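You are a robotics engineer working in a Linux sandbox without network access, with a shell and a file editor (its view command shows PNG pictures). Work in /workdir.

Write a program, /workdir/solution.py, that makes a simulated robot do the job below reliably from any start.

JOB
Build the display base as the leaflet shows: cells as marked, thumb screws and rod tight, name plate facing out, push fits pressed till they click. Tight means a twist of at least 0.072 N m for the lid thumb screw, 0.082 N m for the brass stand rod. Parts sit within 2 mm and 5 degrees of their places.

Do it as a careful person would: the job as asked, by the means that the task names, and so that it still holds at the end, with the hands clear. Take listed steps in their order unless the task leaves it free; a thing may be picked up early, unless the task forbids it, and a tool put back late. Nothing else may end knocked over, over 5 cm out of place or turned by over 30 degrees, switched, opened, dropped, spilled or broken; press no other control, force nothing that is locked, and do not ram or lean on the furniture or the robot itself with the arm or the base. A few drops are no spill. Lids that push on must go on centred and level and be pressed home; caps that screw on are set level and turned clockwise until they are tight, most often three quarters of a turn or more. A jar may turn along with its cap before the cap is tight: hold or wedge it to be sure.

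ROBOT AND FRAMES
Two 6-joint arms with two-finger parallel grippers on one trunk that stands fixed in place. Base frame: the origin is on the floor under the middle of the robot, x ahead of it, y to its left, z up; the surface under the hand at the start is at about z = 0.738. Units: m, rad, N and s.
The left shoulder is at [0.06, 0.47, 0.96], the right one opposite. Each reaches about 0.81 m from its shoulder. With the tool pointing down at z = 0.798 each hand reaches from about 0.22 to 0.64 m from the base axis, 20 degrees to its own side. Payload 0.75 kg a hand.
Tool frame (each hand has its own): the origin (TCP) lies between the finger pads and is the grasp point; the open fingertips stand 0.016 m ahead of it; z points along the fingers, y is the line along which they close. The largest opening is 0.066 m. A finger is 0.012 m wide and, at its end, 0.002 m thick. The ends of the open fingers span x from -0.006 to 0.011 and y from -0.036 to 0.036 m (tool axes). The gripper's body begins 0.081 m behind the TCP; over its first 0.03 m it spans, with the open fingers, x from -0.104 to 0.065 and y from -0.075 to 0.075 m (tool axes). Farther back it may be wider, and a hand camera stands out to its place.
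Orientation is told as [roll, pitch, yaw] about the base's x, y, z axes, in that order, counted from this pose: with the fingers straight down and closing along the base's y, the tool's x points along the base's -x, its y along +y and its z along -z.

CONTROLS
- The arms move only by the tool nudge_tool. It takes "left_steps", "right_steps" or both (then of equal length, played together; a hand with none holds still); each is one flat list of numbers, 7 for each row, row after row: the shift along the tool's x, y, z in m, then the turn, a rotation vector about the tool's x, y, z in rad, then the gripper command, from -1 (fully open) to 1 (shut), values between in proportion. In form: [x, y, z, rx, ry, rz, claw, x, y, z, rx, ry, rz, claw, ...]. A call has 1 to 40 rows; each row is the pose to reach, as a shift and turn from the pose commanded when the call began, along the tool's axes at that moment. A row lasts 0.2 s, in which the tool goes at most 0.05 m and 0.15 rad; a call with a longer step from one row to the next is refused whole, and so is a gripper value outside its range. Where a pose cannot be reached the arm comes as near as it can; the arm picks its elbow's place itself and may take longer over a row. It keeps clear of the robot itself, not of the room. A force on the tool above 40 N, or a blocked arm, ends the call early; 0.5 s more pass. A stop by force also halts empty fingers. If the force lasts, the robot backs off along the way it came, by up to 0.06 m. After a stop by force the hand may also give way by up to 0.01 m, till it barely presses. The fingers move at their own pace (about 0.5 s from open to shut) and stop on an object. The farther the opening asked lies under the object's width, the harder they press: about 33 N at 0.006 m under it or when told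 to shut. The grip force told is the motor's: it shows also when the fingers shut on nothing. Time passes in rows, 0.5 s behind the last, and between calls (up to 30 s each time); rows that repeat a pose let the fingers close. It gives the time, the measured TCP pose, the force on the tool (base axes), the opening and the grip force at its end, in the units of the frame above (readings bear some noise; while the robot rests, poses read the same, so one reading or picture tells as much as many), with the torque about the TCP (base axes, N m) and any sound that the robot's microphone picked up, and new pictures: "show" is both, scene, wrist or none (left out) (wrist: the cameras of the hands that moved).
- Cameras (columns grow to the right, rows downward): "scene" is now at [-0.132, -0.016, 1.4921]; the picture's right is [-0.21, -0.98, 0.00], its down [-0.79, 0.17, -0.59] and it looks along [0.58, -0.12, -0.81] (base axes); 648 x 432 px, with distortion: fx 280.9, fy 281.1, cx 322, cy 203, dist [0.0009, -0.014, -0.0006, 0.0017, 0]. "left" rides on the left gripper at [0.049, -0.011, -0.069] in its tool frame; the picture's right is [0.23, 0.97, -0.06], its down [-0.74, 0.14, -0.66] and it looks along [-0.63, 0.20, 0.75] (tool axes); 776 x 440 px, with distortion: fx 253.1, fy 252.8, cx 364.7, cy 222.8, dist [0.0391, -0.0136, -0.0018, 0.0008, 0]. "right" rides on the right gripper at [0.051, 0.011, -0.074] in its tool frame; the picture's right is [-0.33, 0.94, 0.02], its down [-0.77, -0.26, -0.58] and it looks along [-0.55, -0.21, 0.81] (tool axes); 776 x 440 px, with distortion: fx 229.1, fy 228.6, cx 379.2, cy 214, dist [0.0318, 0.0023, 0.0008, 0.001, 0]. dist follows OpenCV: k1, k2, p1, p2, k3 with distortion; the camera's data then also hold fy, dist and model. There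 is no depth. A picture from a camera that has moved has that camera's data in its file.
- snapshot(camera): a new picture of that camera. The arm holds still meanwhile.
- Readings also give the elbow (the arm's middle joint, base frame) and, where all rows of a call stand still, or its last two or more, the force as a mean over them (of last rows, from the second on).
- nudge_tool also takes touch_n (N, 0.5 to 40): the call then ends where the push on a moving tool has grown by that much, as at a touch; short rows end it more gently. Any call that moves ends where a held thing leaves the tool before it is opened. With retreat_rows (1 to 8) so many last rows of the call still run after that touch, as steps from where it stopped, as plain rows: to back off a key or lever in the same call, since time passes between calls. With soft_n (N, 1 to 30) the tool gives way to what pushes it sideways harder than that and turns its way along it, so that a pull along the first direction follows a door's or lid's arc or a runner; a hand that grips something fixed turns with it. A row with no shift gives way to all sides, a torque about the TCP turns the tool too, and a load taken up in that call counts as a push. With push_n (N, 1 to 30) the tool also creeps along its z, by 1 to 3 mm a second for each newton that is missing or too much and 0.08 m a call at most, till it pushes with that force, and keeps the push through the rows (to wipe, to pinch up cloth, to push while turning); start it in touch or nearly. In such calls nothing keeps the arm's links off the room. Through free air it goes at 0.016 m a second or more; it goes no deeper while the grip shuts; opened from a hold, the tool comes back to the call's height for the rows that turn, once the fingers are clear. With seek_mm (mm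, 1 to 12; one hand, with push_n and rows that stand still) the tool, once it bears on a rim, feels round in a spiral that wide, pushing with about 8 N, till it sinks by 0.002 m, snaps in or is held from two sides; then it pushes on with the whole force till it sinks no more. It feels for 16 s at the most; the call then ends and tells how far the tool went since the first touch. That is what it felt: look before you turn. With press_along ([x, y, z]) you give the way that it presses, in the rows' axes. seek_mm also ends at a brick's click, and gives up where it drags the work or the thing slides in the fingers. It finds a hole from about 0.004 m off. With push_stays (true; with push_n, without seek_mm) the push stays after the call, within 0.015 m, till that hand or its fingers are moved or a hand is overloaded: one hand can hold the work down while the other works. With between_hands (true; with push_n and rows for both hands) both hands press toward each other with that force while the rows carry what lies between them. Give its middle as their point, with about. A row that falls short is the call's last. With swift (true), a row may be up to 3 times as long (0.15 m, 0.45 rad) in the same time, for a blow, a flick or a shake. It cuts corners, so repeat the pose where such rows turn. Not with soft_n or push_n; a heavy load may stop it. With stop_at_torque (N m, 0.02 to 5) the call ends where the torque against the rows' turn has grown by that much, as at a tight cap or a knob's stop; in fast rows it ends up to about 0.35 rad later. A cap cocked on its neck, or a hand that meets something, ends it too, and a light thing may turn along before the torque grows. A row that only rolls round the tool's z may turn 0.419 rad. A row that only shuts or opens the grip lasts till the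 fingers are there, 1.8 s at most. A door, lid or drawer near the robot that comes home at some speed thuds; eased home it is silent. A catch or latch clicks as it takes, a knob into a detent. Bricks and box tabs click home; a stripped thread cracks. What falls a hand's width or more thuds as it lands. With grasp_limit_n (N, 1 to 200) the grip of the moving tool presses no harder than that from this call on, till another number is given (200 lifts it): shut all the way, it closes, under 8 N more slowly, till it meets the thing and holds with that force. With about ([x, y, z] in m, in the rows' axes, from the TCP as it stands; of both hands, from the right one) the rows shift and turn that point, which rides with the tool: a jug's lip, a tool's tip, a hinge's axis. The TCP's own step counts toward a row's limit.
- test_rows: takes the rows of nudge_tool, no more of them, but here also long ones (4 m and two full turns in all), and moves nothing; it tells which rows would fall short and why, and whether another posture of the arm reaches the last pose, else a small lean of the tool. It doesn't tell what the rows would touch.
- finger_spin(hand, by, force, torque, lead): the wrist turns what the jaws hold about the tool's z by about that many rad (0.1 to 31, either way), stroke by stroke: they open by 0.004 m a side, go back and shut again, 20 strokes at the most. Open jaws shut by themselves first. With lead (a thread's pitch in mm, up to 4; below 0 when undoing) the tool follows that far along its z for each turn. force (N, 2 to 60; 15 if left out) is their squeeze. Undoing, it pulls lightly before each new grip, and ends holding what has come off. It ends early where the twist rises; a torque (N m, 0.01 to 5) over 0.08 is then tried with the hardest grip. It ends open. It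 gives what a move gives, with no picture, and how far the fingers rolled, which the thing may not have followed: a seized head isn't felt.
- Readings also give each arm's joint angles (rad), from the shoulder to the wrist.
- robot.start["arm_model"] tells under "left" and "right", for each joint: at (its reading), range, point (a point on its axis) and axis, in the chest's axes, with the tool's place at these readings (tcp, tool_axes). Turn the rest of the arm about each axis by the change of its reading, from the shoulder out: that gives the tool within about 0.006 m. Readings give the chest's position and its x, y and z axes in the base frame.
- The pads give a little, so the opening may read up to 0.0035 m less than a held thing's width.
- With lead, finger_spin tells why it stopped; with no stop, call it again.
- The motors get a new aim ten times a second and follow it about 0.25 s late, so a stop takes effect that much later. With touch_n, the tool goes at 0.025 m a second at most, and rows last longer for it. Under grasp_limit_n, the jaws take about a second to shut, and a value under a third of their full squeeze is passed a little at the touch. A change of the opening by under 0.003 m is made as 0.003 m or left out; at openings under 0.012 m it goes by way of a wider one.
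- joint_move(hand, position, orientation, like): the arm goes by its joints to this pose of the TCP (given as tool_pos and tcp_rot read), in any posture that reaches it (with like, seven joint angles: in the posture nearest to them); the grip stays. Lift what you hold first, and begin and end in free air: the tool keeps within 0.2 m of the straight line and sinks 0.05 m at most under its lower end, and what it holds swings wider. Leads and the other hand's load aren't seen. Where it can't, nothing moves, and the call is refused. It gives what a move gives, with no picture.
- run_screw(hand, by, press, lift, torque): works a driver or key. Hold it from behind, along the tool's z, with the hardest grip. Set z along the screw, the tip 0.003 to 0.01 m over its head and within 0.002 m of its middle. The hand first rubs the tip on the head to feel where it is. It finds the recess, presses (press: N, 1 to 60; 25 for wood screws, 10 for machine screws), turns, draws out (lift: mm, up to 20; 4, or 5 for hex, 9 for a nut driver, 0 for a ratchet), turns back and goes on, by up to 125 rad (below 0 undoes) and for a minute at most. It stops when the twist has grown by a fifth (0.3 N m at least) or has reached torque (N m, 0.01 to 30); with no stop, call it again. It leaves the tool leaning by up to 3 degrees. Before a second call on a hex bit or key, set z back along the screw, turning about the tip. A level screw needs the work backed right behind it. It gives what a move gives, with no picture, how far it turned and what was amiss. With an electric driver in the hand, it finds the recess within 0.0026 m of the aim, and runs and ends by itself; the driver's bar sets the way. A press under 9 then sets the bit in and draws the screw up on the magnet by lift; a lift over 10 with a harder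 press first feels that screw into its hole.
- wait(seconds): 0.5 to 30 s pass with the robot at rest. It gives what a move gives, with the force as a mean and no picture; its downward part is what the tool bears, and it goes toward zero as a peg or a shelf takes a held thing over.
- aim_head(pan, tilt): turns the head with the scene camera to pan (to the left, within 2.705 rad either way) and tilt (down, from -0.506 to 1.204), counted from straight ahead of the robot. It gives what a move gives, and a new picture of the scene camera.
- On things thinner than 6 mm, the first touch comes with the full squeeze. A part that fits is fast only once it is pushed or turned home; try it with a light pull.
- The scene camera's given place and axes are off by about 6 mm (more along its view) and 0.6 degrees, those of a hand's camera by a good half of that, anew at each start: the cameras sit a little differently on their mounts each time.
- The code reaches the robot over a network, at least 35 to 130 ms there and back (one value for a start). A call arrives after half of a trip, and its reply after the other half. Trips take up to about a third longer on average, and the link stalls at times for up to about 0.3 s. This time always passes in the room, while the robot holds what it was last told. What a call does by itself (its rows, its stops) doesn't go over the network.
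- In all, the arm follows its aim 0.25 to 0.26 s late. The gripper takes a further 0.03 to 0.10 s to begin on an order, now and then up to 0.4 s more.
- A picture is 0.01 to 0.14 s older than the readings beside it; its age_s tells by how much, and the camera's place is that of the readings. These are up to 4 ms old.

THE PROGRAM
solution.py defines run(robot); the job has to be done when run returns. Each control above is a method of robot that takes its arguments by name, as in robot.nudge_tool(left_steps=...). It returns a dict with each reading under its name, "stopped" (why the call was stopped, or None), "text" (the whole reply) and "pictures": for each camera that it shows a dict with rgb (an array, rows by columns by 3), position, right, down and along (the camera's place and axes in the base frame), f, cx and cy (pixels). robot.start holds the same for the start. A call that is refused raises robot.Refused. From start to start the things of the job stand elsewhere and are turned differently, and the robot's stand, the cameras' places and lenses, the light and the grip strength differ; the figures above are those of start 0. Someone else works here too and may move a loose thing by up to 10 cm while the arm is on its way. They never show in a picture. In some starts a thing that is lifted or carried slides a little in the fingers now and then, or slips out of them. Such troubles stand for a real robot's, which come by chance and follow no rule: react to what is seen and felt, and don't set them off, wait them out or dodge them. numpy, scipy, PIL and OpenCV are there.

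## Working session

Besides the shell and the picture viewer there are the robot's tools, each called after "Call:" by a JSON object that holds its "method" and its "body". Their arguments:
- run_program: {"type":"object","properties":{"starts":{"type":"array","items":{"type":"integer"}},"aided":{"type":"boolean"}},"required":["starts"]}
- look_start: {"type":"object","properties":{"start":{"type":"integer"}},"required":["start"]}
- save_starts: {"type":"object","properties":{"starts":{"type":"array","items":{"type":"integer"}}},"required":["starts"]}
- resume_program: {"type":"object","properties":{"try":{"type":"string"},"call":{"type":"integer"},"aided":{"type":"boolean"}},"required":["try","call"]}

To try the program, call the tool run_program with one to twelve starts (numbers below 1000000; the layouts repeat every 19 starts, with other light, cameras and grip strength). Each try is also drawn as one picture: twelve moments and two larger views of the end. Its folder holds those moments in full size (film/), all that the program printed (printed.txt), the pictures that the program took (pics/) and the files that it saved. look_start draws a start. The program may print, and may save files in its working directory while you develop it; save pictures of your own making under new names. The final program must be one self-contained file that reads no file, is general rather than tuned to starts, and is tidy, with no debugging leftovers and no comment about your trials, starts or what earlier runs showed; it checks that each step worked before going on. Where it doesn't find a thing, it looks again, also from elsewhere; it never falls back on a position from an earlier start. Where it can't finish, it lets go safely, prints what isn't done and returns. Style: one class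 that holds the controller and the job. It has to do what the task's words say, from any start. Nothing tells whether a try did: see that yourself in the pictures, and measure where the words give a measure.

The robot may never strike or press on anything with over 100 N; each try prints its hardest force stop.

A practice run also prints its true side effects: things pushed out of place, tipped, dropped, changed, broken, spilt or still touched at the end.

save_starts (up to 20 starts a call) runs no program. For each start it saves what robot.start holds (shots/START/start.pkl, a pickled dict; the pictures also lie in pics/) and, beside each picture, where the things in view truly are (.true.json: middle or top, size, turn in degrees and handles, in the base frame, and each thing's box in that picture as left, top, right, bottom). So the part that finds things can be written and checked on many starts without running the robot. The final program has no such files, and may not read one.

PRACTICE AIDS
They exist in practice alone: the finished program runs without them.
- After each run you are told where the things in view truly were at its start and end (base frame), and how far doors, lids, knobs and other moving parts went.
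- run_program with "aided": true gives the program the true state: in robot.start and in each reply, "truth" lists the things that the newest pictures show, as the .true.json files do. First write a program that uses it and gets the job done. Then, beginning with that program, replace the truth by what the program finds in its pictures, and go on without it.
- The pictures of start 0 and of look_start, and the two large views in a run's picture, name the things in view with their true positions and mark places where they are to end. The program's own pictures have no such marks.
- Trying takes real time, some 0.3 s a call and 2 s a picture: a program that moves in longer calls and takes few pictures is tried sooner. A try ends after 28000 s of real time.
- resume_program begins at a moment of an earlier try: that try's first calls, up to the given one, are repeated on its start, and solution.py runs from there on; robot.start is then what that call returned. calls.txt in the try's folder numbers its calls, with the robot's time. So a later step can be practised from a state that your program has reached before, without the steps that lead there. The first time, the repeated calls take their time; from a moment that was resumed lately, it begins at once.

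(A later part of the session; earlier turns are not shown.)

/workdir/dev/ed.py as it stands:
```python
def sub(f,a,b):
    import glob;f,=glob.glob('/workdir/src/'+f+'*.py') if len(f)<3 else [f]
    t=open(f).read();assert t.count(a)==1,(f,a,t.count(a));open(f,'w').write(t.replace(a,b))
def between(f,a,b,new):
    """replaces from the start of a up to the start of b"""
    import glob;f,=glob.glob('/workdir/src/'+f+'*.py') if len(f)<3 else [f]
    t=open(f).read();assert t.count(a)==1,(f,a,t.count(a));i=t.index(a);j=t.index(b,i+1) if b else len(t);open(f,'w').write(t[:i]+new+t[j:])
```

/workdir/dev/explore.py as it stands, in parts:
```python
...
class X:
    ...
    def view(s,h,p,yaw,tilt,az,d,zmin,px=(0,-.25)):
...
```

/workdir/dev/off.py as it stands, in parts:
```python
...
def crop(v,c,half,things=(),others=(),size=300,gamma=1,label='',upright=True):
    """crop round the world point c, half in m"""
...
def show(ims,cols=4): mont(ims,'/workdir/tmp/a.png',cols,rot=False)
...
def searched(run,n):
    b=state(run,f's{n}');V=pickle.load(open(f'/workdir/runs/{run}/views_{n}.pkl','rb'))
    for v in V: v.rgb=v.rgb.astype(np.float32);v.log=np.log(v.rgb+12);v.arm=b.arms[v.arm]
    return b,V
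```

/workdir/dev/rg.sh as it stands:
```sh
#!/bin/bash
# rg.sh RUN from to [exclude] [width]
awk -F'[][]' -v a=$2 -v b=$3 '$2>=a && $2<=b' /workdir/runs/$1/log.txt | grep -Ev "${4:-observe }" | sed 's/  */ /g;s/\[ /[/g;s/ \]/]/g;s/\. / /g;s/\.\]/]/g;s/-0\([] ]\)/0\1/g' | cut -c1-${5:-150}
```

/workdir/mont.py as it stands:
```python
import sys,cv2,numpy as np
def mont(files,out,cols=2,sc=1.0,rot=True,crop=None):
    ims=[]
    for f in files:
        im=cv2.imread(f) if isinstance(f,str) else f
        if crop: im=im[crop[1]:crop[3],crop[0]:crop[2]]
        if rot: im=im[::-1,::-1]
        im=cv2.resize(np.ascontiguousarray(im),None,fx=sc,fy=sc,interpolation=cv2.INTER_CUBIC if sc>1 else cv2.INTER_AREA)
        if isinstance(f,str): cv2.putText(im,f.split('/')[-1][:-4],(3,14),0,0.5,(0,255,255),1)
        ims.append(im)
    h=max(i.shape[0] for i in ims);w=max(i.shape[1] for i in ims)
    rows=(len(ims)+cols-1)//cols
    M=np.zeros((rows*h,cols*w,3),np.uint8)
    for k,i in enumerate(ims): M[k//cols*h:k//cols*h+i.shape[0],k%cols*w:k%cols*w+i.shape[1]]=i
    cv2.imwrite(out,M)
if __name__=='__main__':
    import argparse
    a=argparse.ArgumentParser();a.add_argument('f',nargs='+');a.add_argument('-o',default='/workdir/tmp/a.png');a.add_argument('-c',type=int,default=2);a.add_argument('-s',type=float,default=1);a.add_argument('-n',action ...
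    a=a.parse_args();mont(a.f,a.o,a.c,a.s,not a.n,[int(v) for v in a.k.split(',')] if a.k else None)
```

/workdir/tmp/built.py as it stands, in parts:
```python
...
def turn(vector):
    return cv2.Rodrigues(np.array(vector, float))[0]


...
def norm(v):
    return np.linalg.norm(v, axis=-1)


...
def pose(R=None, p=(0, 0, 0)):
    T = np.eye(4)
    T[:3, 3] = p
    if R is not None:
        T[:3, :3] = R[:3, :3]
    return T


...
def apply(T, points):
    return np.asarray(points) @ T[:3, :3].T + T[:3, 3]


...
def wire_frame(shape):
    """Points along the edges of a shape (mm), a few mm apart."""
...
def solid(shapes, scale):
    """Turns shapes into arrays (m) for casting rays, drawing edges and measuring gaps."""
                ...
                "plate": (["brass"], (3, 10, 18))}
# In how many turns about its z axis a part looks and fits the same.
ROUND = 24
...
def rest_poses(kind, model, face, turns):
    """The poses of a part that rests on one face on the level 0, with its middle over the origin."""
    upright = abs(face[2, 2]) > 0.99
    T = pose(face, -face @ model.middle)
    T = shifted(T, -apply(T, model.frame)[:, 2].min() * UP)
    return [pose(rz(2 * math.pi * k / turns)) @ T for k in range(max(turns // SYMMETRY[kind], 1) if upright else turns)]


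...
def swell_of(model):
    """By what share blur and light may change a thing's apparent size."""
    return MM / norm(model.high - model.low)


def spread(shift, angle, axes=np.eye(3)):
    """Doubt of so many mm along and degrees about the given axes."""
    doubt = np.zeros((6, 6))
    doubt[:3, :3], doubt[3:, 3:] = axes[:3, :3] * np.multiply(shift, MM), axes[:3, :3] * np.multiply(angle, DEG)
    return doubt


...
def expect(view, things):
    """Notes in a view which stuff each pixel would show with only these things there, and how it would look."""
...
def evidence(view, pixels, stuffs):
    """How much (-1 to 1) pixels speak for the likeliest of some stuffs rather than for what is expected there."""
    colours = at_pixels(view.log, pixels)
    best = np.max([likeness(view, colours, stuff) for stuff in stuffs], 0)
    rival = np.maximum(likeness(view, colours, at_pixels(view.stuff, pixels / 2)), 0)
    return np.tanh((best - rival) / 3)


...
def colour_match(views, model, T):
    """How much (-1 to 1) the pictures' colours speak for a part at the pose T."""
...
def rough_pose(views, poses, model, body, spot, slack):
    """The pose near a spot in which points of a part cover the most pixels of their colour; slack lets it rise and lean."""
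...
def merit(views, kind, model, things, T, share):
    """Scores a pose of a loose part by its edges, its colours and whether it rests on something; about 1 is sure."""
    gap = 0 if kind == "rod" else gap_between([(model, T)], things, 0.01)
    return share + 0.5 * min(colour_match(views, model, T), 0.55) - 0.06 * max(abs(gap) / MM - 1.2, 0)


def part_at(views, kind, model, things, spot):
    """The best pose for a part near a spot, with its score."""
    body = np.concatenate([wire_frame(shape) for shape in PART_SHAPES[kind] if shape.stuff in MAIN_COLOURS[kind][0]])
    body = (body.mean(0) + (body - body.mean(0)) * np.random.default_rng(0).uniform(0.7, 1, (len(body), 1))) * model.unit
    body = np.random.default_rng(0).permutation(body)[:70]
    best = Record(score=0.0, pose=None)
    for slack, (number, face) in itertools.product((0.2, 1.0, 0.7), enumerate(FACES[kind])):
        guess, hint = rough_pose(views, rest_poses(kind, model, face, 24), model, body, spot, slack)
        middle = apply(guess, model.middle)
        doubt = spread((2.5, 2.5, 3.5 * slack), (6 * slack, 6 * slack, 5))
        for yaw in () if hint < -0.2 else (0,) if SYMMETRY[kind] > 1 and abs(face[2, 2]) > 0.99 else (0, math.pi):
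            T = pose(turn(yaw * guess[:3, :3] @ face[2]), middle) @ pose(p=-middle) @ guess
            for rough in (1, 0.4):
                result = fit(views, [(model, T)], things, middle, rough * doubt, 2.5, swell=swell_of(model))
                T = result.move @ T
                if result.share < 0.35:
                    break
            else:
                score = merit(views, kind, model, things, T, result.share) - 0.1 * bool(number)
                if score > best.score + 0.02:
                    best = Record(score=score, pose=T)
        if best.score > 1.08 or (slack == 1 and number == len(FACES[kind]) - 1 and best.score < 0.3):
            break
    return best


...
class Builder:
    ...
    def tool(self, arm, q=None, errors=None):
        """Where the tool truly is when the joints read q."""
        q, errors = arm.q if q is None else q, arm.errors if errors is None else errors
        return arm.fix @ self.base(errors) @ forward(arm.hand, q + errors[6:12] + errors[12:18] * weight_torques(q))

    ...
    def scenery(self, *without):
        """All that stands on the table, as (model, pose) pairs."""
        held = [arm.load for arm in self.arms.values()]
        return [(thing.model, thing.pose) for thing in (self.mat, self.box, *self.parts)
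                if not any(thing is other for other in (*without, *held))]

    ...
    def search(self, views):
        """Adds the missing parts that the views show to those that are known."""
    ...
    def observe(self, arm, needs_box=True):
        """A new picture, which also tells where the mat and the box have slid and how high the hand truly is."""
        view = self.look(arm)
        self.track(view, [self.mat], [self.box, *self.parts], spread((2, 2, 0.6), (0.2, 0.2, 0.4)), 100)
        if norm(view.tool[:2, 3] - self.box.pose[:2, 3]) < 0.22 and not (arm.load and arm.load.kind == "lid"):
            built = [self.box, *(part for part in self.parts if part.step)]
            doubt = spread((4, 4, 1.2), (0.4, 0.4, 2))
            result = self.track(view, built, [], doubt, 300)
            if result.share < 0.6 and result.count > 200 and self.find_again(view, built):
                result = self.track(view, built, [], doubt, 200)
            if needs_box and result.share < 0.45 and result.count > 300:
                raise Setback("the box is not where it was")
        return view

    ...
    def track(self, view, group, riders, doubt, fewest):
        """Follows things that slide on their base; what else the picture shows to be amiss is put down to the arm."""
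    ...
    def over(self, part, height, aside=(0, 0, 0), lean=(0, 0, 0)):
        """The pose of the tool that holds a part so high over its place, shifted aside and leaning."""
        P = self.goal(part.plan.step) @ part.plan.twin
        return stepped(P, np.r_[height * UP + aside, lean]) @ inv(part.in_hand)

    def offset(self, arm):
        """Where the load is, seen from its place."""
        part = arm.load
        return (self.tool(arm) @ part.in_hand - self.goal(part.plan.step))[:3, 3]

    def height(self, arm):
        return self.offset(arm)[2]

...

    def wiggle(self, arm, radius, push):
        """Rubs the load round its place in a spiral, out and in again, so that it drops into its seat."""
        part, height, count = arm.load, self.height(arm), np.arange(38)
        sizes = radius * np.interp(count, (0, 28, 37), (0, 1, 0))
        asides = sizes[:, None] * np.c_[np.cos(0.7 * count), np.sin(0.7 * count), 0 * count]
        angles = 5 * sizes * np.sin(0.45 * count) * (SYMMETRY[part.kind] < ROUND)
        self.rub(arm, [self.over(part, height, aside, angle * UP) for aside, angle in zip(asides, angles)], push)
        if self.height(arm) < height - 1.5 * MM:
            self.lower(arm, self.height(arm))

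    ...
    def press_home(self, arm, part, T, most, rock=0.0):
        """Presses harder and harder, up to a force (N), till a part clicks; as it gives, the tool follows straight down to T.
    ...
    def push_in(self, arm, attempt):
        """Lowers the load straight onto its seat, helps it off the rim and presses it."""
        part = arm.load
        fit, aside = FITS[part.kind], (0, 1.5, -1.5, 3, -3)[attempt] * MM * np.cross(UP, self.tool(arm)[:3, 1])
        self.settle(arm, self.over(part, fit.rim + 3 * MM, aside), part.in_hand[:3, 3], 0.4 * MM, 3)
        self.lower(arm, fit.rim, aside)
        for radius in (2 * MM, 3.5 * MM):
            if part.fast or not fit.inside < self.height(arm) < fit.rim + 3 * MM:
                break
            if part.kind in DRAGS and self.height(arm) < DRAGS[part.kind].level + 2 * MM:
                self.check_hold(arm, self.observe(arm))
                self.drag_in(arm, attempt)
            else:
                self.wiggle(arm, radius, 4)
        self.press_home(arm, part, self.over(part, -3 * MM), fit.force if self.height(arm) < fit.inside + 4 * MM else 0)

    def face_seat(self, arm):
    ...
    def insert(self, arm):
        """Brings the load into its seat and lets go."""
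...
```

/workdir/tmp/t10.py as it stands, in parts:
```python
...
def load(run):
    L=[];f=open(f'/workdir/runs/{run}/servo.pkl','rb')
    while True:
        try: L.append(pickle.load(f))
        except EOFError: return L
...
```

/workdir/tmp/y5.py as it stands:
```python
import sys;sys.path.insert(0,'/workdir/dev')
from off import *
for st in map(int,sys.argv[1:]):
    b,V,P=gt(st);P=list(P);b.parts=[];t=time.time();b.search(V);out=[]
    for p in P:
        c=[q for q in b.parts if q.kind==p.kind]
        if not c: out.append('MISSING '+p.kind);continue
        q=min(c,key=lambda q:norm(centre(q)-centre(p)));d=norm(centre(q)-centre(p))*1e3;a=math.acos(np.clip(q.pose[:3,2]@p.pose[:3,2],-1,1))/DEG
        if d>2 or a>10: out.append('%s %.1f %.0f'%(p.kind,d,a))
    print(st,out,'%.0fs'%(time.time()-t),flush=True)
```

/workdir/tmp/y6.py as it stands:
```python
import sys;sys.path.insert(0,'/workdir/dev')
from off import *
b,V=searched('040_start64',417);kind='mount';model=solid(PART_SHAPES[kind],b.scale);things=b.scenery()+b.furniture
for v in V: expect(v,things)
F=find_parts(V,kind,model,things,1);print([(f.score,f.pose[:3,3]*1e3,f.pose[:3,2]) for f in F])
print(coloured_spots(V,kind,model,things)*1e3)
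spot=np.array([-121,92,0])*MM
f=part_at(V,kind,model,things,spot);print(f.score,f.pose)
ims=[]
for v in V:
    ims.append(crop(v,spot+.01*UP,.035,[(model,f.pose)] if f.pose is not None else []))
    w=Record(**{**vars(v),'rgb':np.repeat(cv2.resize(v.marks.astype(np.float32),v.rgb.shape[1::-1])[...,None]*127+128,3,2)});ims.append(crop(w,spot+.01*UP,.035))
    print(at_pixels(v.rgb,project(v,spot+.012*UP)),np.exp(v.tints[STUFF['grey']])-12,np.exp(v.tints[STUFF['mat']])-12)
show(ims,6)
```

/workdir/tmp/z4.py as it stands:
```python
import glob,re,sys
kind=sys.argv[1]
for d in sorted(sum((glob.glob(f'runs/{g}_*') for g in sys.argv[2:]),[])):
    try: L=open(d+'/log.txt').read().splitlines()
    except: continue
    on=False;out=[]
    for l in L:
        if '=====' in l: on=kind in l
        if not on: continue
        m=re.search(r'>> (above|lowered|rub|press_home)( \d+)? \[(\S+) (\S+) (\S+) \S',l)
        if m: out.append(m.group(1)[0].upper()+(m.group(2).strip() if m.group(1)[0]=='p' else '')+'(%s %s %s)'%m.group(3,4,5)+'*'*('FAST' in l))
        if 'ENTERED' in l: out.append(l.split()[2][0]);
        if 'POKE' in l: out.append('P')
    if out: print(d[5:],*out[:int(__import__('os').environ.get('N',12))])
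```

```bash
cd /workdir && sed -i 's/^        if not on: continue/        if not on: continue\n        l=re.sub(" +"," ",l).replace("[ ","[")/' tmp/z4.py; python tmp/z4.py mount '03[6-9]' 040 | cut -c1-210
```

```text
036_start21 A(0.6 -1.5 10.4) L(0.2 -1.5 8.4) R(1.4 -1.3 2.3) A(1.4 -1.3 2.3) L(-0.1 0.3 1.6) P6(-0. 0.3 1.4) P9(0. 0.4 1.3) P12(0.1 0.2 1.1) P15(0.3 -0. 1.2) T P P6(-3.6 -2.8 157.3])
036_start24 A(-0. 0.2 11.3) L(-0.1 0.1 1.8) P6(-1.3 -0.7 2.) P9(-1.8 -1. 2.1) P12(-1.9 -1.1 1.9) P15(-2.3 -1.1 1.4) T P P6(-1.6 -8.8 160.8]) P9(-1.2 -9.1 160.8]) P12(0.6 -10.7 160.8]) P15(0.7 -10.8 160.7])
036_start25 A(0.1 0.3 13.6) L(-0.4 1. 1.) P6(0.1 0.1 1.3) P9(0.2 0.1 1.2) P12(0.4 0. 1.3) P15(0.5 -0.1 1.4) T P P6(3.3 -3.1 154.5]) P9(3.3 -3. 154.5]) P12(3.4 -3.2 154.6]) P15(3.7 -2.8 153.4])
036_start31 A(-1. 0.6 15.3) L(-0.4 0.3 1.4) P6(-0.1 -0.4 1.2) P9(-0.3 0.1 1.) P12(-0.2 -0.1 1.) P15(-0.1 -0.1 0.9) T P P6(4.3 -7.4 159.7]) P9(4.2 -7.3 159.7]) P12(4.2 -7.2 159.6]) P15(4.2 -7.3 159.5])
036_start36 A(-0.2 0.3 12.5) L(-0.5 0.7 1.4) P6(-0.1 0. 1.3) P9(0.1 -0.3 1.2) P12(0.1 -0.3 1.1) P15(0.3 -0.2 1.2) T P P6(28. -25.1 161.5]) P9(28.1 -25.1 161.3]) P12(27.8 -25.5 160.4])
036_start37 A(0.5 0.3 13.1) L(1.3 1.4 9.3) R(-2. -1. 2.1) A(-2. -1. 2.1) L(-0.6 -0.4 1.6) P6(-0.8 -0.4 1.6) P9(-1.9 -1. 1.4) P12(-1.9 -1. 1.4) P15(-2.3 -1.2 1.2) T P P6(4.8 -11.1 156.8])
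036_start38 A(-0.3 0.5 12.5) L(-0.2 0.1 2.) P6(-0.6 -0.1 1.8) P9(-0.8 -0.1 1.6) P12(-1.6 -0.2 0.8)* T
039_start39 A(0.2 -0.1 12.8) L(0.4 0.5 9.) R(-2.6 -1.6 1.5) A(-2.6 -1.6 1.5) L(0.1 0.1 1.2) P6(-0.9 -0.4 1.2) P9(-1.7 -1.1 1.2) P12(-2. -1.3 1.1) P15(-3.2 -1.4 0.4) T P P6(2.5 -0.6 164.)
039_start45 A(-0.4 -0.2 10.7) L(0.8 1.4 9.7) R(-1. -0.6 9.7) R(-1.6 -1.1 9.7) P6(-1.5 -0.8 9.6) P9(-1.6 -0.8 9.5) P12(-1.8 -0.9 9.2) P15(-2.3 -0.9 8.9) F A(-1.2 -1.6 9.6) L(0.5 0. 9.4) R(-0.5 -0.7 9.7)
039_start46 A(-0. -0.1 12.4) L(-0.3 1. 7.4) R(0.6 -0.9 2.9) A(0.6 -0.9 2.9) L(-0.4 1. 1.1) P6(-0.2 0.6 1.) P9(0.1 0. 1.) P12(0.3 -0.4 1.) P15(0.4 -0.6 1.) T P P6(3.1 -4.1 155.3])
039_start47 A(0.6 0.7 11.5) L(0.3 -0.3 2.1) P6(-0.2 -0.6 1.8) P9(-0.3 -0.6 1.8) P12(-0.6 -0.8 1.9) P15(-0.8 -0.9 1.7) T P P6(-0.9 -3.6 154.2]) P9(-0.7 -3.8 154.1]) P12(-0.5 -4.1 153.9]) P15(-0.3 -4.2 154.)
039_start51 A(-0.2 0.2 12.8) L(1.3 0.8 8.7) R(-1.4 -1.1 2.5) A(-1.4 -1.1 2.5) L(-0.2 -0.1 2.2) P6(-0.4 -0.3 2.) P9(-0.8 -0.6 2.) P12(-1. -0.8 1.8) P15(-1.3 -1. 1.)* T
039_start52 A(-0.5 -0.3 9.6) L(0.6 1.7 8.8) R(-1.9 -1.8 2.) A(-1.9 -1.8 2.) L(-0.7 -0.6 1.4) P6(-1.3 -1.2 1.2) P9(-1.1 -1.1 1.1) P12(-1.5 -1.5 1.2) P15(-1.9 -1.8 0.9) T P P6(-0.6 -0.9 157.5])
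040_start53 A(-0.1 -0.3 13.5) L(0.7 0.7 9.7) R(-1.7 -1.8 3.) A(-1.7 -1.8 3.) L(-1. -0.2 2.7) P6(-1. -0.8 2.3) P9(-1.1 -0.9 2.2) P12(-1.2 -1.1 2.) P15(-1.2 -1.2 1.9) T P P6(5.3 -2.3 157.5])
040_start58 A(0.2 -0.1 11.1) L(-0. 0.6 1.7) P6(-0.6 0.1 1.7) P9(-1.7 -0.8 1.7) P12(-2. -1. 1.5) P15(-2.9 -1.5 1.) T P P6(1.1 0.6 164.5]) P7(1.4 -0.4 164.3]) P10(1.3 -0.1 164.2]) P13(1.5 -0.4 164.2])
040_start60 A(0. -0.4 10.9) L(0.2 -0. 8.7) R(0. 0.8 4.) A(0. 0.8 4.) L(-0.4 0.8 0.9) P6(-0.4 0.8 0.8) P9(-0.7 0.9 0.6) P12(-0.5 0.9 -1.1)* T
040_start61 A(0.6 0.2 11.2) L(-0.8 1.1 8.1) R(1. -1.5 3.8) A(1. -1.5 3.8) L(-0.2 0.5 1.3) P6(0.2 0.3 1.3) P9(0.9 -0.1 1.3) P12(0.8 -0.6 0.5)* T
040_start63 A(-0.2 -0.3 12.3) L(-0.4 1.2 1.1) P6(-0.3 1.2 0.9) P9(-0.3 1.2 1.) P12(-0.3 1.3 0.7) P15(-0.2 0.6 -0.4)* T
040_start64 A(-1. -0.5 10.5) L(2. -0.5 8.9) R(-1.2 -3.3 8.7) R(-0.9 -3.8 8.6) P6(-0.9 -3.6 8.5) P9(-2.2 -4.2 8.3) P12(-3.9 -5.4 7.8) P15(-6.8 -8.1 4.1) P15(-6. -9.8 -4.4) F
040_start65 A(-0.1 0.1 13.2) L(-0.2 0.1 2.) P6(-0.2 -0. 1.3) P9(0.1 -0.4 0.6)* T
040_start67 A(-0. -0. 12.4) L(-0.2 0.4 8.6) R(-0.5 -0.4 3.1) A(-0.5 -0.4 3.1) L(-0.2 -0. 2.4) P6(-0.2 -0.1 2.5) P9(-0.3 -0. 2.4) P12(-0.2 0. 2.3) P15(-0.2 0.2 2.2) T P P6(-1.2 -8.5 156.4])
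```

```bash
cd /workdir && cat > tmp/z5.py <<'E'
import glob,re,sys,collections
INS=dict(cell=6.5,board=3.5,flasher=2,lid=2,lamp=6.3,cap=7,plate=2.5,mount=6.3)
R=collections.defaultdict(list)
for d in sorted(sum((glob.glob(f'runs/{g}_*') for g in sys.argv[1:]),[])):
    try: L=open(d+'/log.txt').read().splitlines()
    except: continue
    kind=None;prev=None;start=None
    for l in L:
        l=re.sub(" +"," ",l).replace("[ ","[")
        if '=====' in l: kind=l.split()[3];start=None;prev=None
        m=re.search(r'>> (above|lowered|rub|press_home)( \d+)? \[(\S+) (\S+) (\S+) \S+ \S+ \S',l)
        if m and ']' not in m.group(5):
            v=tuple(map(float,m.group(3,4,5)))
            if m.group(1)=='press_home':
                if start is None: start=prev
                end=v
            prev=v
        if 'ENTERED' in l:
            if start: R[kind].append((start,end,l.split()[2][0],d[5:].replace('_start',':')))
            start=None
for k,v in R.items():
    hi=[x for x in v if x[0][2]>INS[k]]
    print(k,len(v),'above inside',len(hi))
    for s,e,t,d in hi: print('   ',d,s,e,t,'drift %.1f'%(((s[0]-e[0])**2+(s[1]-e[1])**2)**.5))
    print('   max drift of the others',sorted(round(((s[0]-e[0])**2+(s[1]-e[1])**2)**.5,1) for s,e,t,d in v if s[2]<=INS[k])[-4:])
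E
python tmp/z5.py '03[4-9]' 040 | cut -c1-150
```

```text
cell 44 above inside 0
   max drift of the others [1.1, 1.2, 1.4, 1.4]
board 15 above inside 0
   max drift of the others [0.5, 0.6, 0.6, 0.6]
flasher 15 above inside 15
    036:21 (0.2, -0.3, 4.7) (0.1, -0.1, 0.7) T drift 0.2
    036:24 (0.5, -0.8, 5.5) (0.9, -0.8, 0.6) T drift 0.4
    036:25 (0.2, 0.3, 4.7) (0.2, 0.1, 0.2) T drift 0.2
    036:31 (0.3, -0.1, 3.4) (0.5, 0.0, 0.4) T drift 0.2
    036:35 (0.5, -0.5, 4.2) (0.5, -0.3, -0.8) T drift 0.2
    036:36 (0.1, -0.0, 5.1) (0.2, -0.1, 0.6) T drift 0.1
    036:37 (0.2, -1.5, 4.4) (0.1, -1.4, -0.3) T drift 0.1
    036:38 (-0.3, -0.5, 4.9) (-0.1, -0.3, 0.5) T drift 0.3
    039:39 (-0.2, -0.5, 3.9) (0.0, -0.3, -0.7) T drift 0.3
    039:42 (-0.2, 0.5, 4.4) (-0.2, 0.5, 0.0) T drift 0.0
    039:45 (0.7, -1.5, 4.3) (0.8, -1.6, -1.3) T drift 0.1
    039:46 (-0.4, 0.8, 4.4) (-0.3, 1.0, -0.4) T drift 0.2
    039:47 (-0.4, -0.5, 3.2) (-0.6, -0.8, 0.3) T drift 0.4
    039:51 (-1.6, -1.2, 6.0) (-1.5, -1.0, 0.8) T drift 0.2
    039:52 (-0.1, 0.4, 5.1) (0.0, 0.6, 1.5) T drift 0.2
   max drift of the others []
lid 42 above inside 1
    036:38 (-0.4, 0.5, 3.5) (-0.5, 0.2, 1.8) F drift 0.3
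   max drift of the others [0.6, 0.8, 0.8, 0.8]
lamp 49 above inside 1
    039:39 (0.3, -0.8, 6.7) (0.2, -0.1, 1.1) T drift 0.7
   max drift of the others [1.7, 2.1, 2.7, 3.0]
cap 19 above inside 5
    039:46 (-2.0, 1.5, 10.8) (-2.1, 1.9, 10.6) F drift 0.4
    039:46 (-1.4, 3.2, 10.7) (-1.5, 3.8, 10.4) F drift 0.6
    039:46 (-0.8, 1.9, 10.3) (-0.9, 2.4, 10.1) F drift 0.5
    039:46 (-0.4, 0.8, 10.7) (-1.1, 2.7, 9.9) F drift 2.0
    039:46 (-1.2, 1.3, 11.0) (-1.4, 1.6, 10.8) F drift 0.4
   max drift of the others [0.6, 0.6, 0.6, 0.8]
plate 30 above inside 0
   max drift of the others [1.1, 1.2, 1.7, 2.2]
mount 25 above inside 5
    039:45 (-1.6, -1.1, 9.7) (-2.3, -0.9, 8.9) F drift 0.7
    039:45 (-0.4, -0.2, 9.7) (-2.4, -1.4, 9.3) F drift 2.3
    039:45 (-1.5, -1.3, 9.7) (-3.3, -1.9, 9.0) F drift 1.9
    039:45 (-1.3, -0.9, 9.5) (-4.0, -2.1, 9.0) F drift 3.0
    040:64 (-0.9, -3.8, 8.6) (-6.0, -9.8, -4.4) F drift 7.9
   max drift of the others [2.5, 3.1, 3.6, 3.6]
```

```bash
cd /workdir && export OMP_NUM_THREADS=1 OPENBLAS_NUM_THREADS=1; PYTHONPATH=dev python - <<'E'
from ed import *
sub('n','''        if norm(view.tool[:2, 3] - self.box.pose[:2, 3]) < 0.22 and not (arm.load and arm.load.kind == "lid"):
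            built = [self.box, *(part for part in self.parts if part.step)]
            doubt = spread((4, 4, 1.2), (0.4, 0.4, 2))
            result = self.track(view, built, [], doubt, 300)
''','''        away = norm(view.tool[:2, 3] - self.box.pose[:2, 3])
        if away < 0.22 and not (arm.load and arm.load.kind == "lid"):
            built = [self.box, *(part for part in self.parts if part.step)]
            doubt = spread((4, 4, 1.2), (0.4, 0.4, 2))
            at_rod = away < 0.04 and any(thing.kind == "rod" for thing in built)
            result = self.track(view, built, [], doubt, 40 if at_rod else 200 if away < 0.1 else 300)
''')
sub('q','''    def wiggle(self, arm, radius, push):''','''    def wiggle(self, arm, radius, push, middle=0):''')
sub('q','''        asides = sizes[:, None] *''','''        asides = middle + sizes[:, None] *''')
sub('q','''        for radius in (2 * MM, 3.5 * MM):
''','''        for radius, recentring in ((2 * MM, 0), (3.5 * MM, 0.7)):
''')
sub('q','''                self.wiggle(arm, radius, 4)
        self.press_home(arm, part, self.over(part, -3 * MM), fit.force if self.height(arm) < fit.inside + 4 * MM else 0)
''','''                self.wiggle(arm, radius, 4, -recentring * np.clip(self.offset(arm), -4 * MM, 4 * MM) * (1, 1, 0))
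        started = self.height(arm) < min(fit.inside + 4.5 * MM, 7.6 * MM)
        self.press_home(arm, part, self.over(part, -3 * MM), fit.force * started)
''')
E
python tmp/y6.py
```

```text
[(np.float64(0.44269980652100405), array([-310.55, -152.4 ,   -2.2 ]), array([0.01, 0.02, 1.  ])), (np.float64(0.2709084076378808), array([-117.78,   99.77,   22.8 ]), array([-0.48, -0.07, -0.87])), (np.float64(0.2598526207496007), array([ -27.06, -212.1 ,   12.99]), array([-0.  ,  0.64, -0.77])), (np.float64(0.07915249444599065), array([-248.79, -159.16,   24.43]), array([-0.1 ,  0.62, -0.78]))]
[[  73.    118.     -0.  ]
 [-296.   -140.     -0.  ]
 [-116.    103.     -0.  ]
 [  -5.     -8.     33.32]
 [ -38.   -194.     -8.82]
 [ -71.    214.     -8.82]
 [-134.    217.     -8.82]
 [-236.   -143.     -0.  ]
 [   4.    -38.     33.32]
 [ -50.    121.     -0.  ]]
0.33832568486071596 [[ 0.88 -0.48  0.   -0.12]
 [ 0.48  0.88 -0.01  0.1 ]
 [ 0.    0.01  1.    0.  ]
 [ 0.    0.    0.    1.  ]]
[218. 201. 171.] [248.8  239.2  233.24] [241. 206. 163.]
[160. 142. 115.] [215.82 208.09 202.41] [209. 179. 141.]
[229. 212. 182.] [261.17 256.48 252.86] [253. 221. 177.]
```

```bash
cd /workdir; diff -r src tmp/src_040 | head -50
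```

```text
diff -r src/n_look.py tmp/src_040/n_look.py
194,195c194
<         away = norm(view.tool[:2, 3] - self.box.pose[:2, 3])
<         if away < 0.22 and not (arm.load and arm.load.kind == "lid"):
---
>         if norm(view.tool[:2, 3] - self.box.pose[:2, 3]) < 0.22 and not (arm.load and arm.load.kind == "lid"):
198,199c197
<             at_rod = away < 0.04 and any(thing.kind == "rod" for thing in built)
<             result = self.track(view, built, [], doubt, 40 if at_rod else 200 if away < 0.1 else 300)
---
>             result = self.track(view, built, [], doubt, 300)
diff -r src/q_seat.py tmp/src_040/q_seat.py
52c52
<     def wiggle(self, arm, radius, push, middle=0):
---
>     def wiggle(self, arm, radius, push):
56c56
<         asides = middle + sizes[:, None] * np.c_[np.cos(0.7 * count), np.sin(0.7 * count), 0 * count]
---
>         asides = sizes[:, None] * np.c_[np.cos(0.7 * count), np.sin(0.7 * count), 0 * count]
114c114
<         for radius, recentring in ((2 * MM, 0), (3.5 * MM, 0.7)):
---
>         for radius in (2 * MM, 3.5 * MM):
121,123c121,122
<                 self.wiggle(arm, radius, 4, -recentring * np.clip(self.offset(arm), -4 * MM, 4 * MM) * (1, 1, 0))
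<         started = self.height(arm) < min(fit.inside + 4.5 * MM, 7.6 * MM)
<         self.press_home(arm, part, self.over(part, -3 * MM), fit.force * started)
---
>                 self.wiggle(arm, radius, 4)
>         self.press_home(arm, part, self.over(part, -3 * MM), fit.force if self.height(arm) < fit.inside + 4 * MM else 0)
```

View /workdir/tmp/a.png

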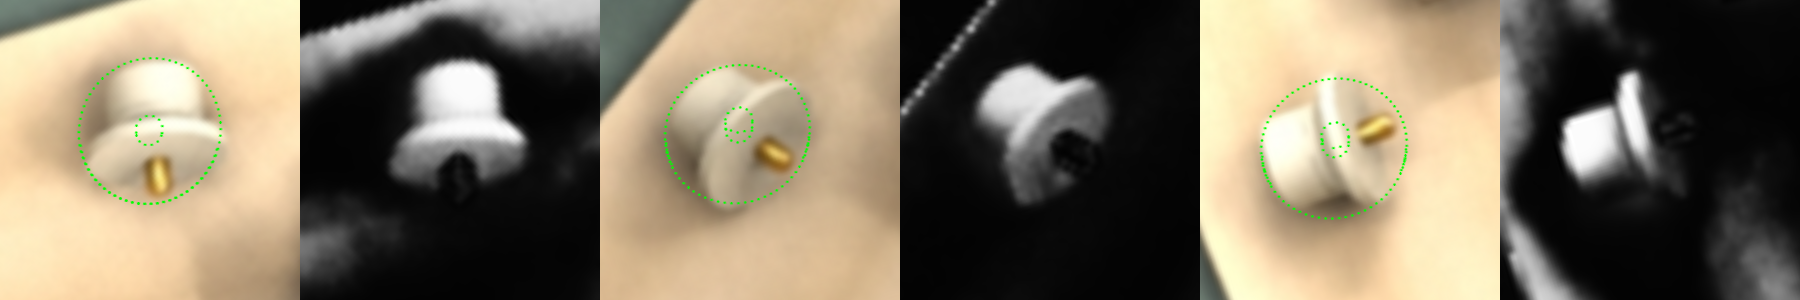

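```bash
cd /workdir && export OMP_NUM_THREADS=1 OPENBLAS_NUM_THREADS=1; cat > tmp/z6.py <<'E'
import sys;sys.path.insert(0,'/workdir/dev')
from off import *
b,V=searched('040_start64',417);kind='mount';model=solid(PART_SHAPES[kind],b.scale);things=b.scenery()+b.furniture
for v in V: expect(v,things);v.marks=evidence(v,v.grid,[STUFF['grey']])*(v.depth>0)
spot=np.array([-116,103,0])*MM
body = np.concatenate([wire_frame(shape) for shape in PART_SHAPES[kind] if shape.stuff in MAIN_COLOURS[kind][0]])
body = (body.mean(0) + (body - body.mean(0)) * np.random.default_rng(0).uniform(0.7, 1, (len(body), 1))) * model.unit
body = np.random.default_rng(0).permutation(body)[:70]
ims=[]
for slack in (.2,1,.7):
  for face in FACES[kind]:
    G,h=rough_pose(V,rest_poses(kind,model,face,24),model,body,spot,slack)
    mid=apply(G,model.middle);T=G
    for rough in (1,.4):
        r=fit(V,[(model,T)],things,mid,rough*spread((2.5,2.5,3.5*slack),(6*slack,6*slack,5)),2.5,swell=swell_of(model));T=r.move@T
    print(slack,'%.2f'%h,mid*1e3,G[:3,2],'->%.2f'%r.share,T[:3,2],'%.2f'%colour_match(V,model,T))
    if face is FACES[kind][1]: ims+=[crop(v,spot+.01*UP,.035,[(model,G)]) for v in V]+[crop(v,spot+.01*UP,.035,[(model,T)]) for v in V]
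show(ims,6)
E
python tmp/z6.py; grep -o 'TRUE.*' runs/040_start64/log.txt | tail -1
```

```text
0.2 -0.07 [-108.54  113.82   12.58] [-0.01  0.02  1.  ] ->0.21 [-0.02  0.02  1.  ] -0.25
0.2 0.27 [-115.64  101.64   12.94] [0.84 0.42 0.33] ->0.42 [0.63 0.7  0.33] -0.09
0.2 0.13 [-116.44   97.93   12.58] [-0.48 -0.14 -0.87] ->0.50 [-0.48 -0.06 -0.87] -0.26
1 -0.06 [-115.77   99.28    4.02] [-0.12  0.01  0.99] ->0.46 [-0.08  0.08  0.99] -0.21
1 0.29 [-115.24  102.85   11.16] [0.9 0.3 0.3] ->0.43 [0.92 0.11 0.38] -0.50
1 0.16 [-115.25   98.77    3.76] [-0.53 -0.08 -0.84] ->0.44 [-0.45 -0.11 -0.89] -0.22
0.7 -0.08 [-112.21  114.81   11.47] [ 0.01 -0.03  1.  ] ->0.25 [-0.02 -0.02  1.  ] -0.29
0.7 0.29 [-115.59  103.32   13.25] [0.89 0.36 0.26] ->0.37 [0.91 0.32 0.26] 0.06
0.7 0.17 [-115.72   98.06    8.69] [-0.51 -0.14 -0.85] ->0.46 [-0.5  -0.09 -0.86] -0.23
TRUE [ -7.2  -8.9 161. ] yaw 36.0 tilt 45 box [0.49, -0.068] -89.0
```

View /workdir/tmp/a.png

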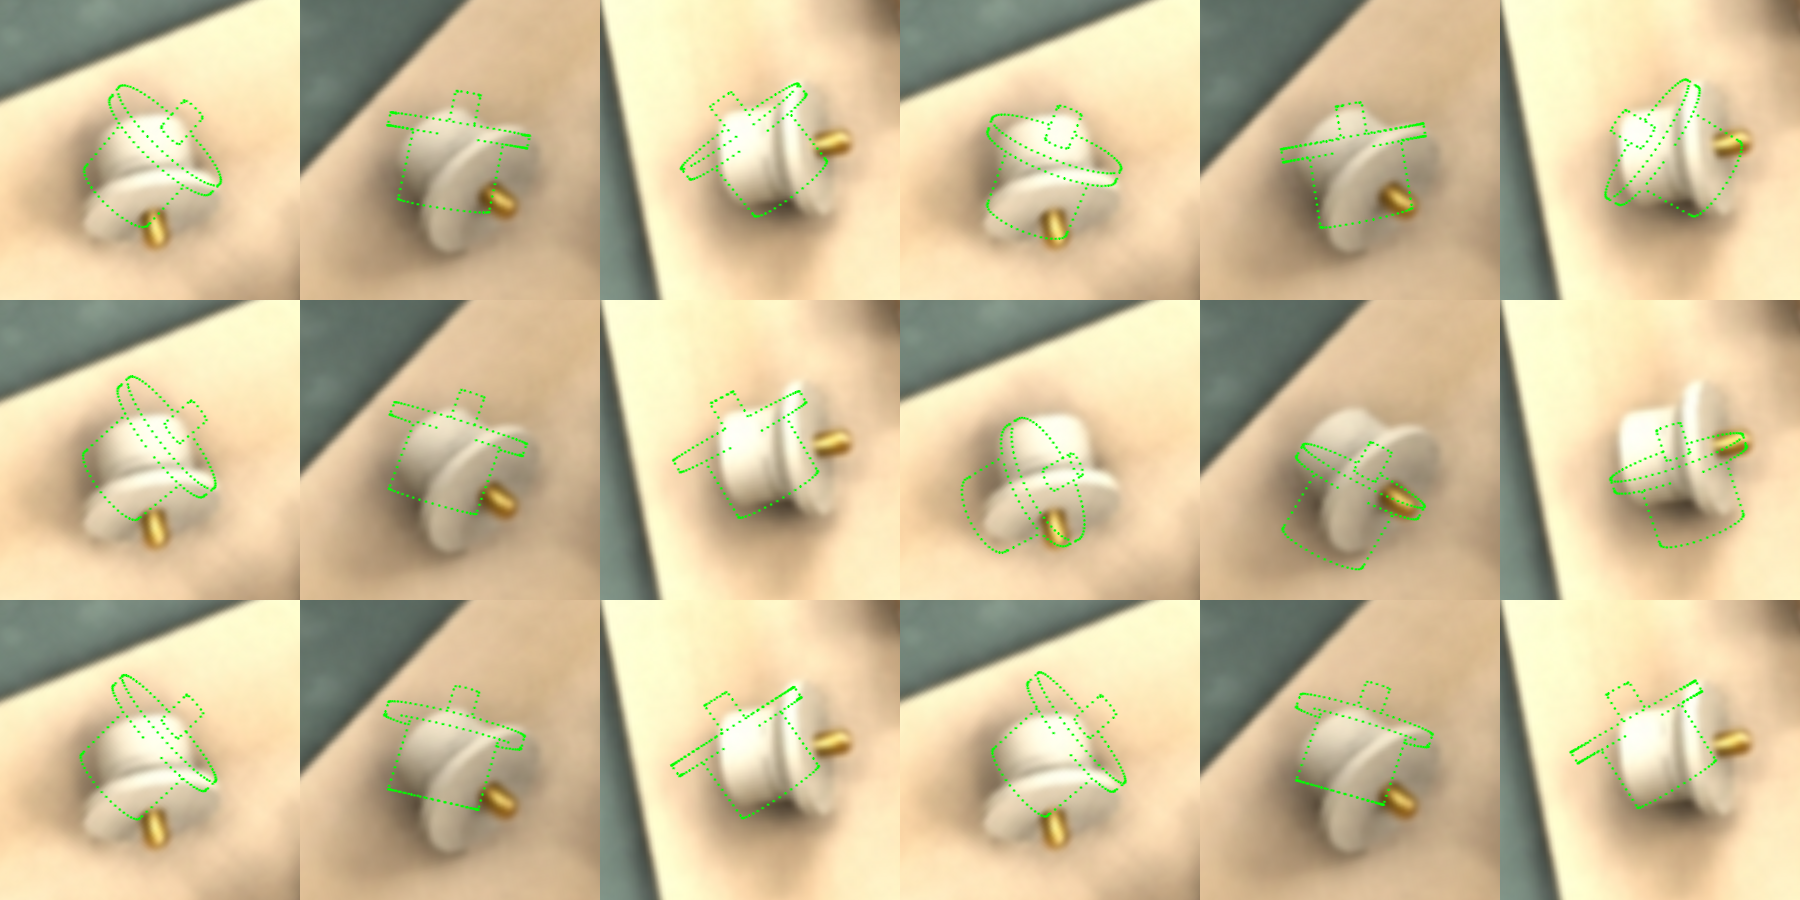

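```bash
cd /workdir && export OMP_NUM_THREADS=1 OPENBLAS_NUM_THREADS=1; cat > tmp/z6.py <<'E'
import sys;sys.path.insert(0,'/workdir/dev')
from off import *
b,V=searched('040_start64',417);kind='mount';model=solid(PART_SHAPES[kind],b.scale);things=b.scenery()+b.furniture
for v in V: expect(v,things);v.marks=evidence(v,v.grid,[STUFF['grey']])*(v.depth>0)
spot=np.array([-116,103,0])*MM
body = np.concatenate([wire_frame(shape) for shape in PART_SHAPES[kind] if shape.stuff in MAIN_COLOURS[kind][0]])
body = (body.mean(0) + (body - body.mean(0)) * np.random.default_rng(0).uniform(0.7, 1, (len(body), 1))) * model.unit
body = np.random.default_rng(0).permutation(body)[:70]
face=FACES[kind][1]
for slack in (.2,1):
  for sec in np.array_split(rest_poses(kind,model,face,24),6):
    t=time.time()
    G,h=rough_pose(V,sec,model,body,spot,slack)
    mid=apply(G,model.middle);T=G
    for rough in (1,.4):
        r=fit(V,[(model,T)],things,mid,rough*spread((2.5,2.5,3.5*slack),(6*slack,6*slack,5)),2.5,swell=swell_of(model));T=r.move@T
    print(slack,'%.2f'%h,mid*1e3,G[:3,2],'->%.2f'%r.share,apply(T,model.middle)*1e3,T[:3,2],'%.2f'%colour_match(V,model,T),'%.2f'%merit(V,kind,model,things,T,r.share),'%.2fs'%(time.time()-t))
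E
python tmp/z6.py
```

```text
0.2 0.27 [-115.34  101.22   13.31] [0.81 0.46 0.36] ->0.36 [-118.95  100.22   13.37] [0.63 0.7  0.35] -0.13 0.29 0.13s
0.2 0.27 [-115.47  101.36   13.36] [0.82 0.46 0.34] ->0.43 [-118.39   98.89   14.07] [0.59 0.74 0.34] -0.13 0.36 0.13s
0.2 0.12 [-118.97   97.74   12.76] [-0.53  0.78  0.34] ->0.43 [-119.52   95.11   12.82] [-0.62  0.72  0.32] -0.13 0.36 0.13s
0.2 0.12 [-113.36   96.95   13.31] [-0.89 -0.3   0.33] ->0.43 [-123.91   99.51   12.62] [-0.92 -0.22  0.32] -0.17 0.33 0.12s
0.2 0.07 [-118.22  100.35   14.05] [ 0.68 -0.65  0.33] ->0.37 [-119.11   99.52   13.7 ] [ 0.85 -0.39  0.34] -0.18 0.28 0.13s
0.2 0.28 [-115.16  101.26   12.98] [0.83 0.44 0.34] ->0.38 [-117.4    97.47   12.71] [0.68 0.65 0.35] -0.12 0.31 0.12s
1 0.28 [-115.89  101.46   13.48] [0.84 0.44 0.31] ->0.43 [-117.71   95.4     8.02] [0.7  0.41 0.58] -0.19 0.15 0.13s
1 0.26 [-115.45  100.96   10.91] [0.81 0.48 0.34] ->0.40 [-117.8    99.6     8.19] [0.65 0.68 0.33] -0.12 0.15 0.13s
1 0.19 [-119.52   97.22   13.65] [-0.48  0.87  0.11] ->0.36 [-118.94   98.25   14.66] [-0.44  0.89  0.09] -0.05 0.34 0.12s
1 0.15 [-112.68   97.1    11.6 ] [-0.93 -0.28  0.25] ->0.42 [-121.56   99.71    8.44] [-0.94 -0.32  0.08] -0.05 0.21 0.13s
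1 0.17 [-112.26   98.14    5.28] [-0.43 -0.89  0.15] ->0.86 [-119.11   94.1    14.11] [-0.18 -0.93  0.33] 0.10 0.91 0.12s
1 0.28 [-114.7   102.61   11.12] [0.91 0.29 0.3 ] ->0.35 [-114.11  108.19   13.62] [0.94 0.29 0.17] -0.20 0.24 0.13s
```

```bash
cd /workdir && export OMP_NUM_THREADS=1 OPENBLAS_NUM_THREADS=1; python - <<'E'
t=open('tmp/z6.py').read()
t=t[:t.index('for slack in')]+'''
for slack in (.2,1,.7):
  G,h=rough_pose(V,rest_poses(kind,model,face,24),model,body,spot,slack);mid=apply(G,model.middle)
  for n,d,yd in ((8,2.5,10),(12,2.5,5),(8,4,10),(12,4,8)):
    out=[]
    for yaw in np.arange(n)*2*math.pi/n:
        T=pose(turn(yaw*G[:3,:3]@face[2]),mid)@pose(p=-mid)@G
        for rough in (1,.4):
            r=fit(V,[(model,T)],things,mid,rough*spread((d,d,3.5*slack),(6*slack,6*slack,yd)),2.5,swell=swell_of(model));T=r.move@T
        out.append('%.2f'%r.share)
    print(slack,n,d,yd,*out)
'''
open('tmp/z7.py','w').write(t)
E
python tmp/z7.py
```

```text
0.2 8 2.5 10 0.43 0.41 0.44 0.45 0.42 0.85 0.85 0.38
0.2 12 2.5 5 0.42 0.42 0.45 0.42 0.42 0.46 0.45 0.85 0.85 0.35 0.38 0.42
0.2 8 4 10 0.45 0.42 0.44 0.44 0.42 0.85 0.85 0.44
0.2 12 4 8 0.46 0.44 0.41 0.44 0.43 0.45 0.43 0.85 0.85 0.54 0.39 0.47
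1 8 2.5 10 0.45 0.46 0.38 0.46 0.49 0.85 0.84 0.41
1 12 2.5 5 0.43 0.44 0.45 0.37 0.47 0.46 0.49 0.86 0.85 0.68 0.36 0.45
1 8 4 10 0.48 0.45 0.35 0.38 0.48 0.85 0.85 0.43
1 12 4 8 0.47 0.47 0.47 0.36 0.37 0.42 0.48 0.87 0.85 0.69 0.40 0.47
0.7 8 2.5 10 0.42 0.45 0.35 0.48 0.43 0.85 0.84 0.40
0.7 12 2.5 5 0.37 0.44 0.40 0.38 0.47 0.45 0.47 0.73 0.72 0.50 0.34 0.43
0.7 8 4 10 0.43 0.46 0.34 0.48 0.46 0.85 0.71 0.43
0.7 12 4 8 0.43 0.47 0.46 0.47 0.49 0.47 0.46 0.85 0.86 0.69 0.39 0.41
```

```bash
cd /workdir && export OMP_NUM_THREADS=1 OPENBLAS_NUM_THREADS=1; PYTHONPATH=dev python - <<'E'
from ed import *
sub('e','''        for yaw in () if hint < -0.2 else (0,) if SYMMETRY[kind] > 1 and abs(face[2, 2]) > 0.99 else (0, math.pi):
''','''        turns = 1 if SYMMETRY[kind] > 1 and abs(face[2, 2]) > 0.99 else 8 if kind in STUBBY and hint > 0 else 2
        for yaw in np.arange(turns * (hint > -0.2)) * 2 * math.pi / turns:
''')
sub('c','''# In how many turns about its z axis''','''# Parts whose outline hardly tells which way they lie.
STUBBY = ("lamp", "cap", "mount")
# In how many turns about its z axis''')
E
python tmp/y6.py | head -1; (python tmp/y5.py 0 1 2 3 4 5 6 7 8 > tmp/o1.txt 2>&1 &) ; python tmp/y5.py 9 10 11 12 13 14 15 16 17 18 > tmp/o2.txt 2>&1; sleep 5; cat tmp/o1.txt tmp/o2.txt
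```

```text
[(np.float64(0.7995025714200057), array([-116.7 ,  106.14,    9.48]), array([-0.18, -0.93,  0.33])), (np.float64(0.6709429189701124), array([-301.63, -157.91,   25.93]), array([-0.46,  0.29, -0.84])), (np.float64(0.2598526207496007), array([ -27.06, -212.1 ,   12.99]), array([-0.  ,  0.64, -0.77])), (np.float64(0.07915249444599065), array([-248.79, -159.16,   24.43]), array([-0.1 ,  0.62, -0.78])), (np.float64(0.04119055796304663), array([-52.14, 225.19,   4.31]), array([-0.86, -0.17,  0.47]))]
0 [] 21s
1 ['lamp 1.2 11'] 14s
2 [] 20s
3 [] 33s
4 [] 47s
5 [] 51s
6 ['plate 3.1 16'] 33s
7 [] 22s
8 [] 33s
9 [] 40s
10 ['plate 2.0 3'] 50s
11 [] 23s
12 [] 22s
13 [] 30s
14 [] 16s
15 ['lamp 1.5 11'] 34s
16 [] 45s
17 [] 14s
18 [] 35s
```

```bash
cd /workdir && bash dev/rg.sh 040_start63 200 212 'observe\|fit' | cut -c1-200; echo; bash dev/rg.sh 040_start65 182 189 'observe\|fit' | cut -c1-200
```

```text
[200] follow r 6 to [-318.4 45.2 124.6] miss [-0.4 0.3 1.3 0 -0.1 0.1] F [1.4 1.9 -3.8]
[201] follow r 29 to [332.5 -217.5 282.2] miss [0 1 -0.8 -0.1 0.1 0.2] F [4 -0.1 0.8]
[202] follow l 19 to [-334.5 27.7 128.5] miss [0.2 0 -0.6 0 0.1 -0.3] F [-5.5 3.3 1.5]
[203] observe mat 0.78 259 [-0.6 1.8 0.6] [-0.3 0.1 0]
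[204] follow l 21 to [-360.8 66.8 123.2] miss [-0.1 0.4 0.4 0.1 -0.1 0.3] F [-7.2 3.8 0.5]
[205] observe mat 0.75 199 [0.2 0 -0.1] [-0.1 0.1 0]
[206] follow l 19 to [-308.6 47.3 147] miss [-9.3 15.2 18.4 2 -1.2 1] F [4.3 1.5 1.5]
[206] SETBACK the left arm fell short halted<follow<travel<reach
[206] SEARCH 2 [('rod', -320, 46, 65)]
[206] ===== 2 rod t 1182 sim 452
[206] ROUTE rod True cpu 10
[206] PICK rod right cost 2.22 True [0 0 60.3] 9.0 tilt [-52, -52] at [-320.4 45.4 3.6]
[208] follow l 20 to [-627.5 -211.4 282.7] miss [0 1.2 -0.3 0.2 0 0] F [4.8 -0.3 0.9]
[209] follow r 29 to [-318.4 49.4 132.5] miss [-0.7 5.9 16.3 0.4 1.8 -1] F [-3.4 -6.2 10.6]
[209] SETBACK the right arm fell short halted<follow<travel<pick<fetch<place<build
[210] >> press 0 [-326.9 56.4 120] w 36.0 F [-2.3 -1.5 9.7]
[211] grip 42.0 -> 41.8 0.1
[212] follow r 7 to [-315.4 47.4 140.3] miss [2.3 -3.2 -31.7 -1 -2.6 0.6] F [0 1.9 -3.5]

[182] follow l 22 to [-329.6 45 148.5] miss [0.1 0.7 0.1 0 0.1 0] F [-8.9 6.1 -1.5]
[183] observe mat 0.83 226 [-0.4 0.4 -0.3] [0 0.4 0]
[184] follow l 23 to [-297.8 6.4 134.6] miss [-0.1 0.3 -0.2 0 0 0.2] F [5.7 -6.1 -0.8]
[185] observe mat 0.83 329 [0.2 0.6 0.1] [0.2 0.1 -0.1]
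[185] SEARCH 3 [('rod', -320, 50, 64)]
[185] ===== 2 rod t 902 sim 412
[185] ROUTE rod True cpu 12
[185] PICK rod right cost 2.13 True [0 0 46.6] 9.0 tilt [-53, -52] at [-320.5 50.5 1.7]
[186] follow l 27 to [-636 -191.9 282.8] miss [-0.3 0.7 -0.2 -0.2 0.1 0.1] F [3.4 -0.8 1.4]
[187] follow r 30 to [-308.1 72.4 131.5] miss [10 24.6 30.8 1.7 2.6 -2.3] F [0.6 -4.8 15.8]
[187] SETBACK the right arm fell short halted<follow<travel<pick<fetch<place<build
[188] >> press 0 [-315.4 81 119.2] w 35.1 F [1.1 -4.4 16.3]
[189] grip 41.1 -> 40.5 0.1
```

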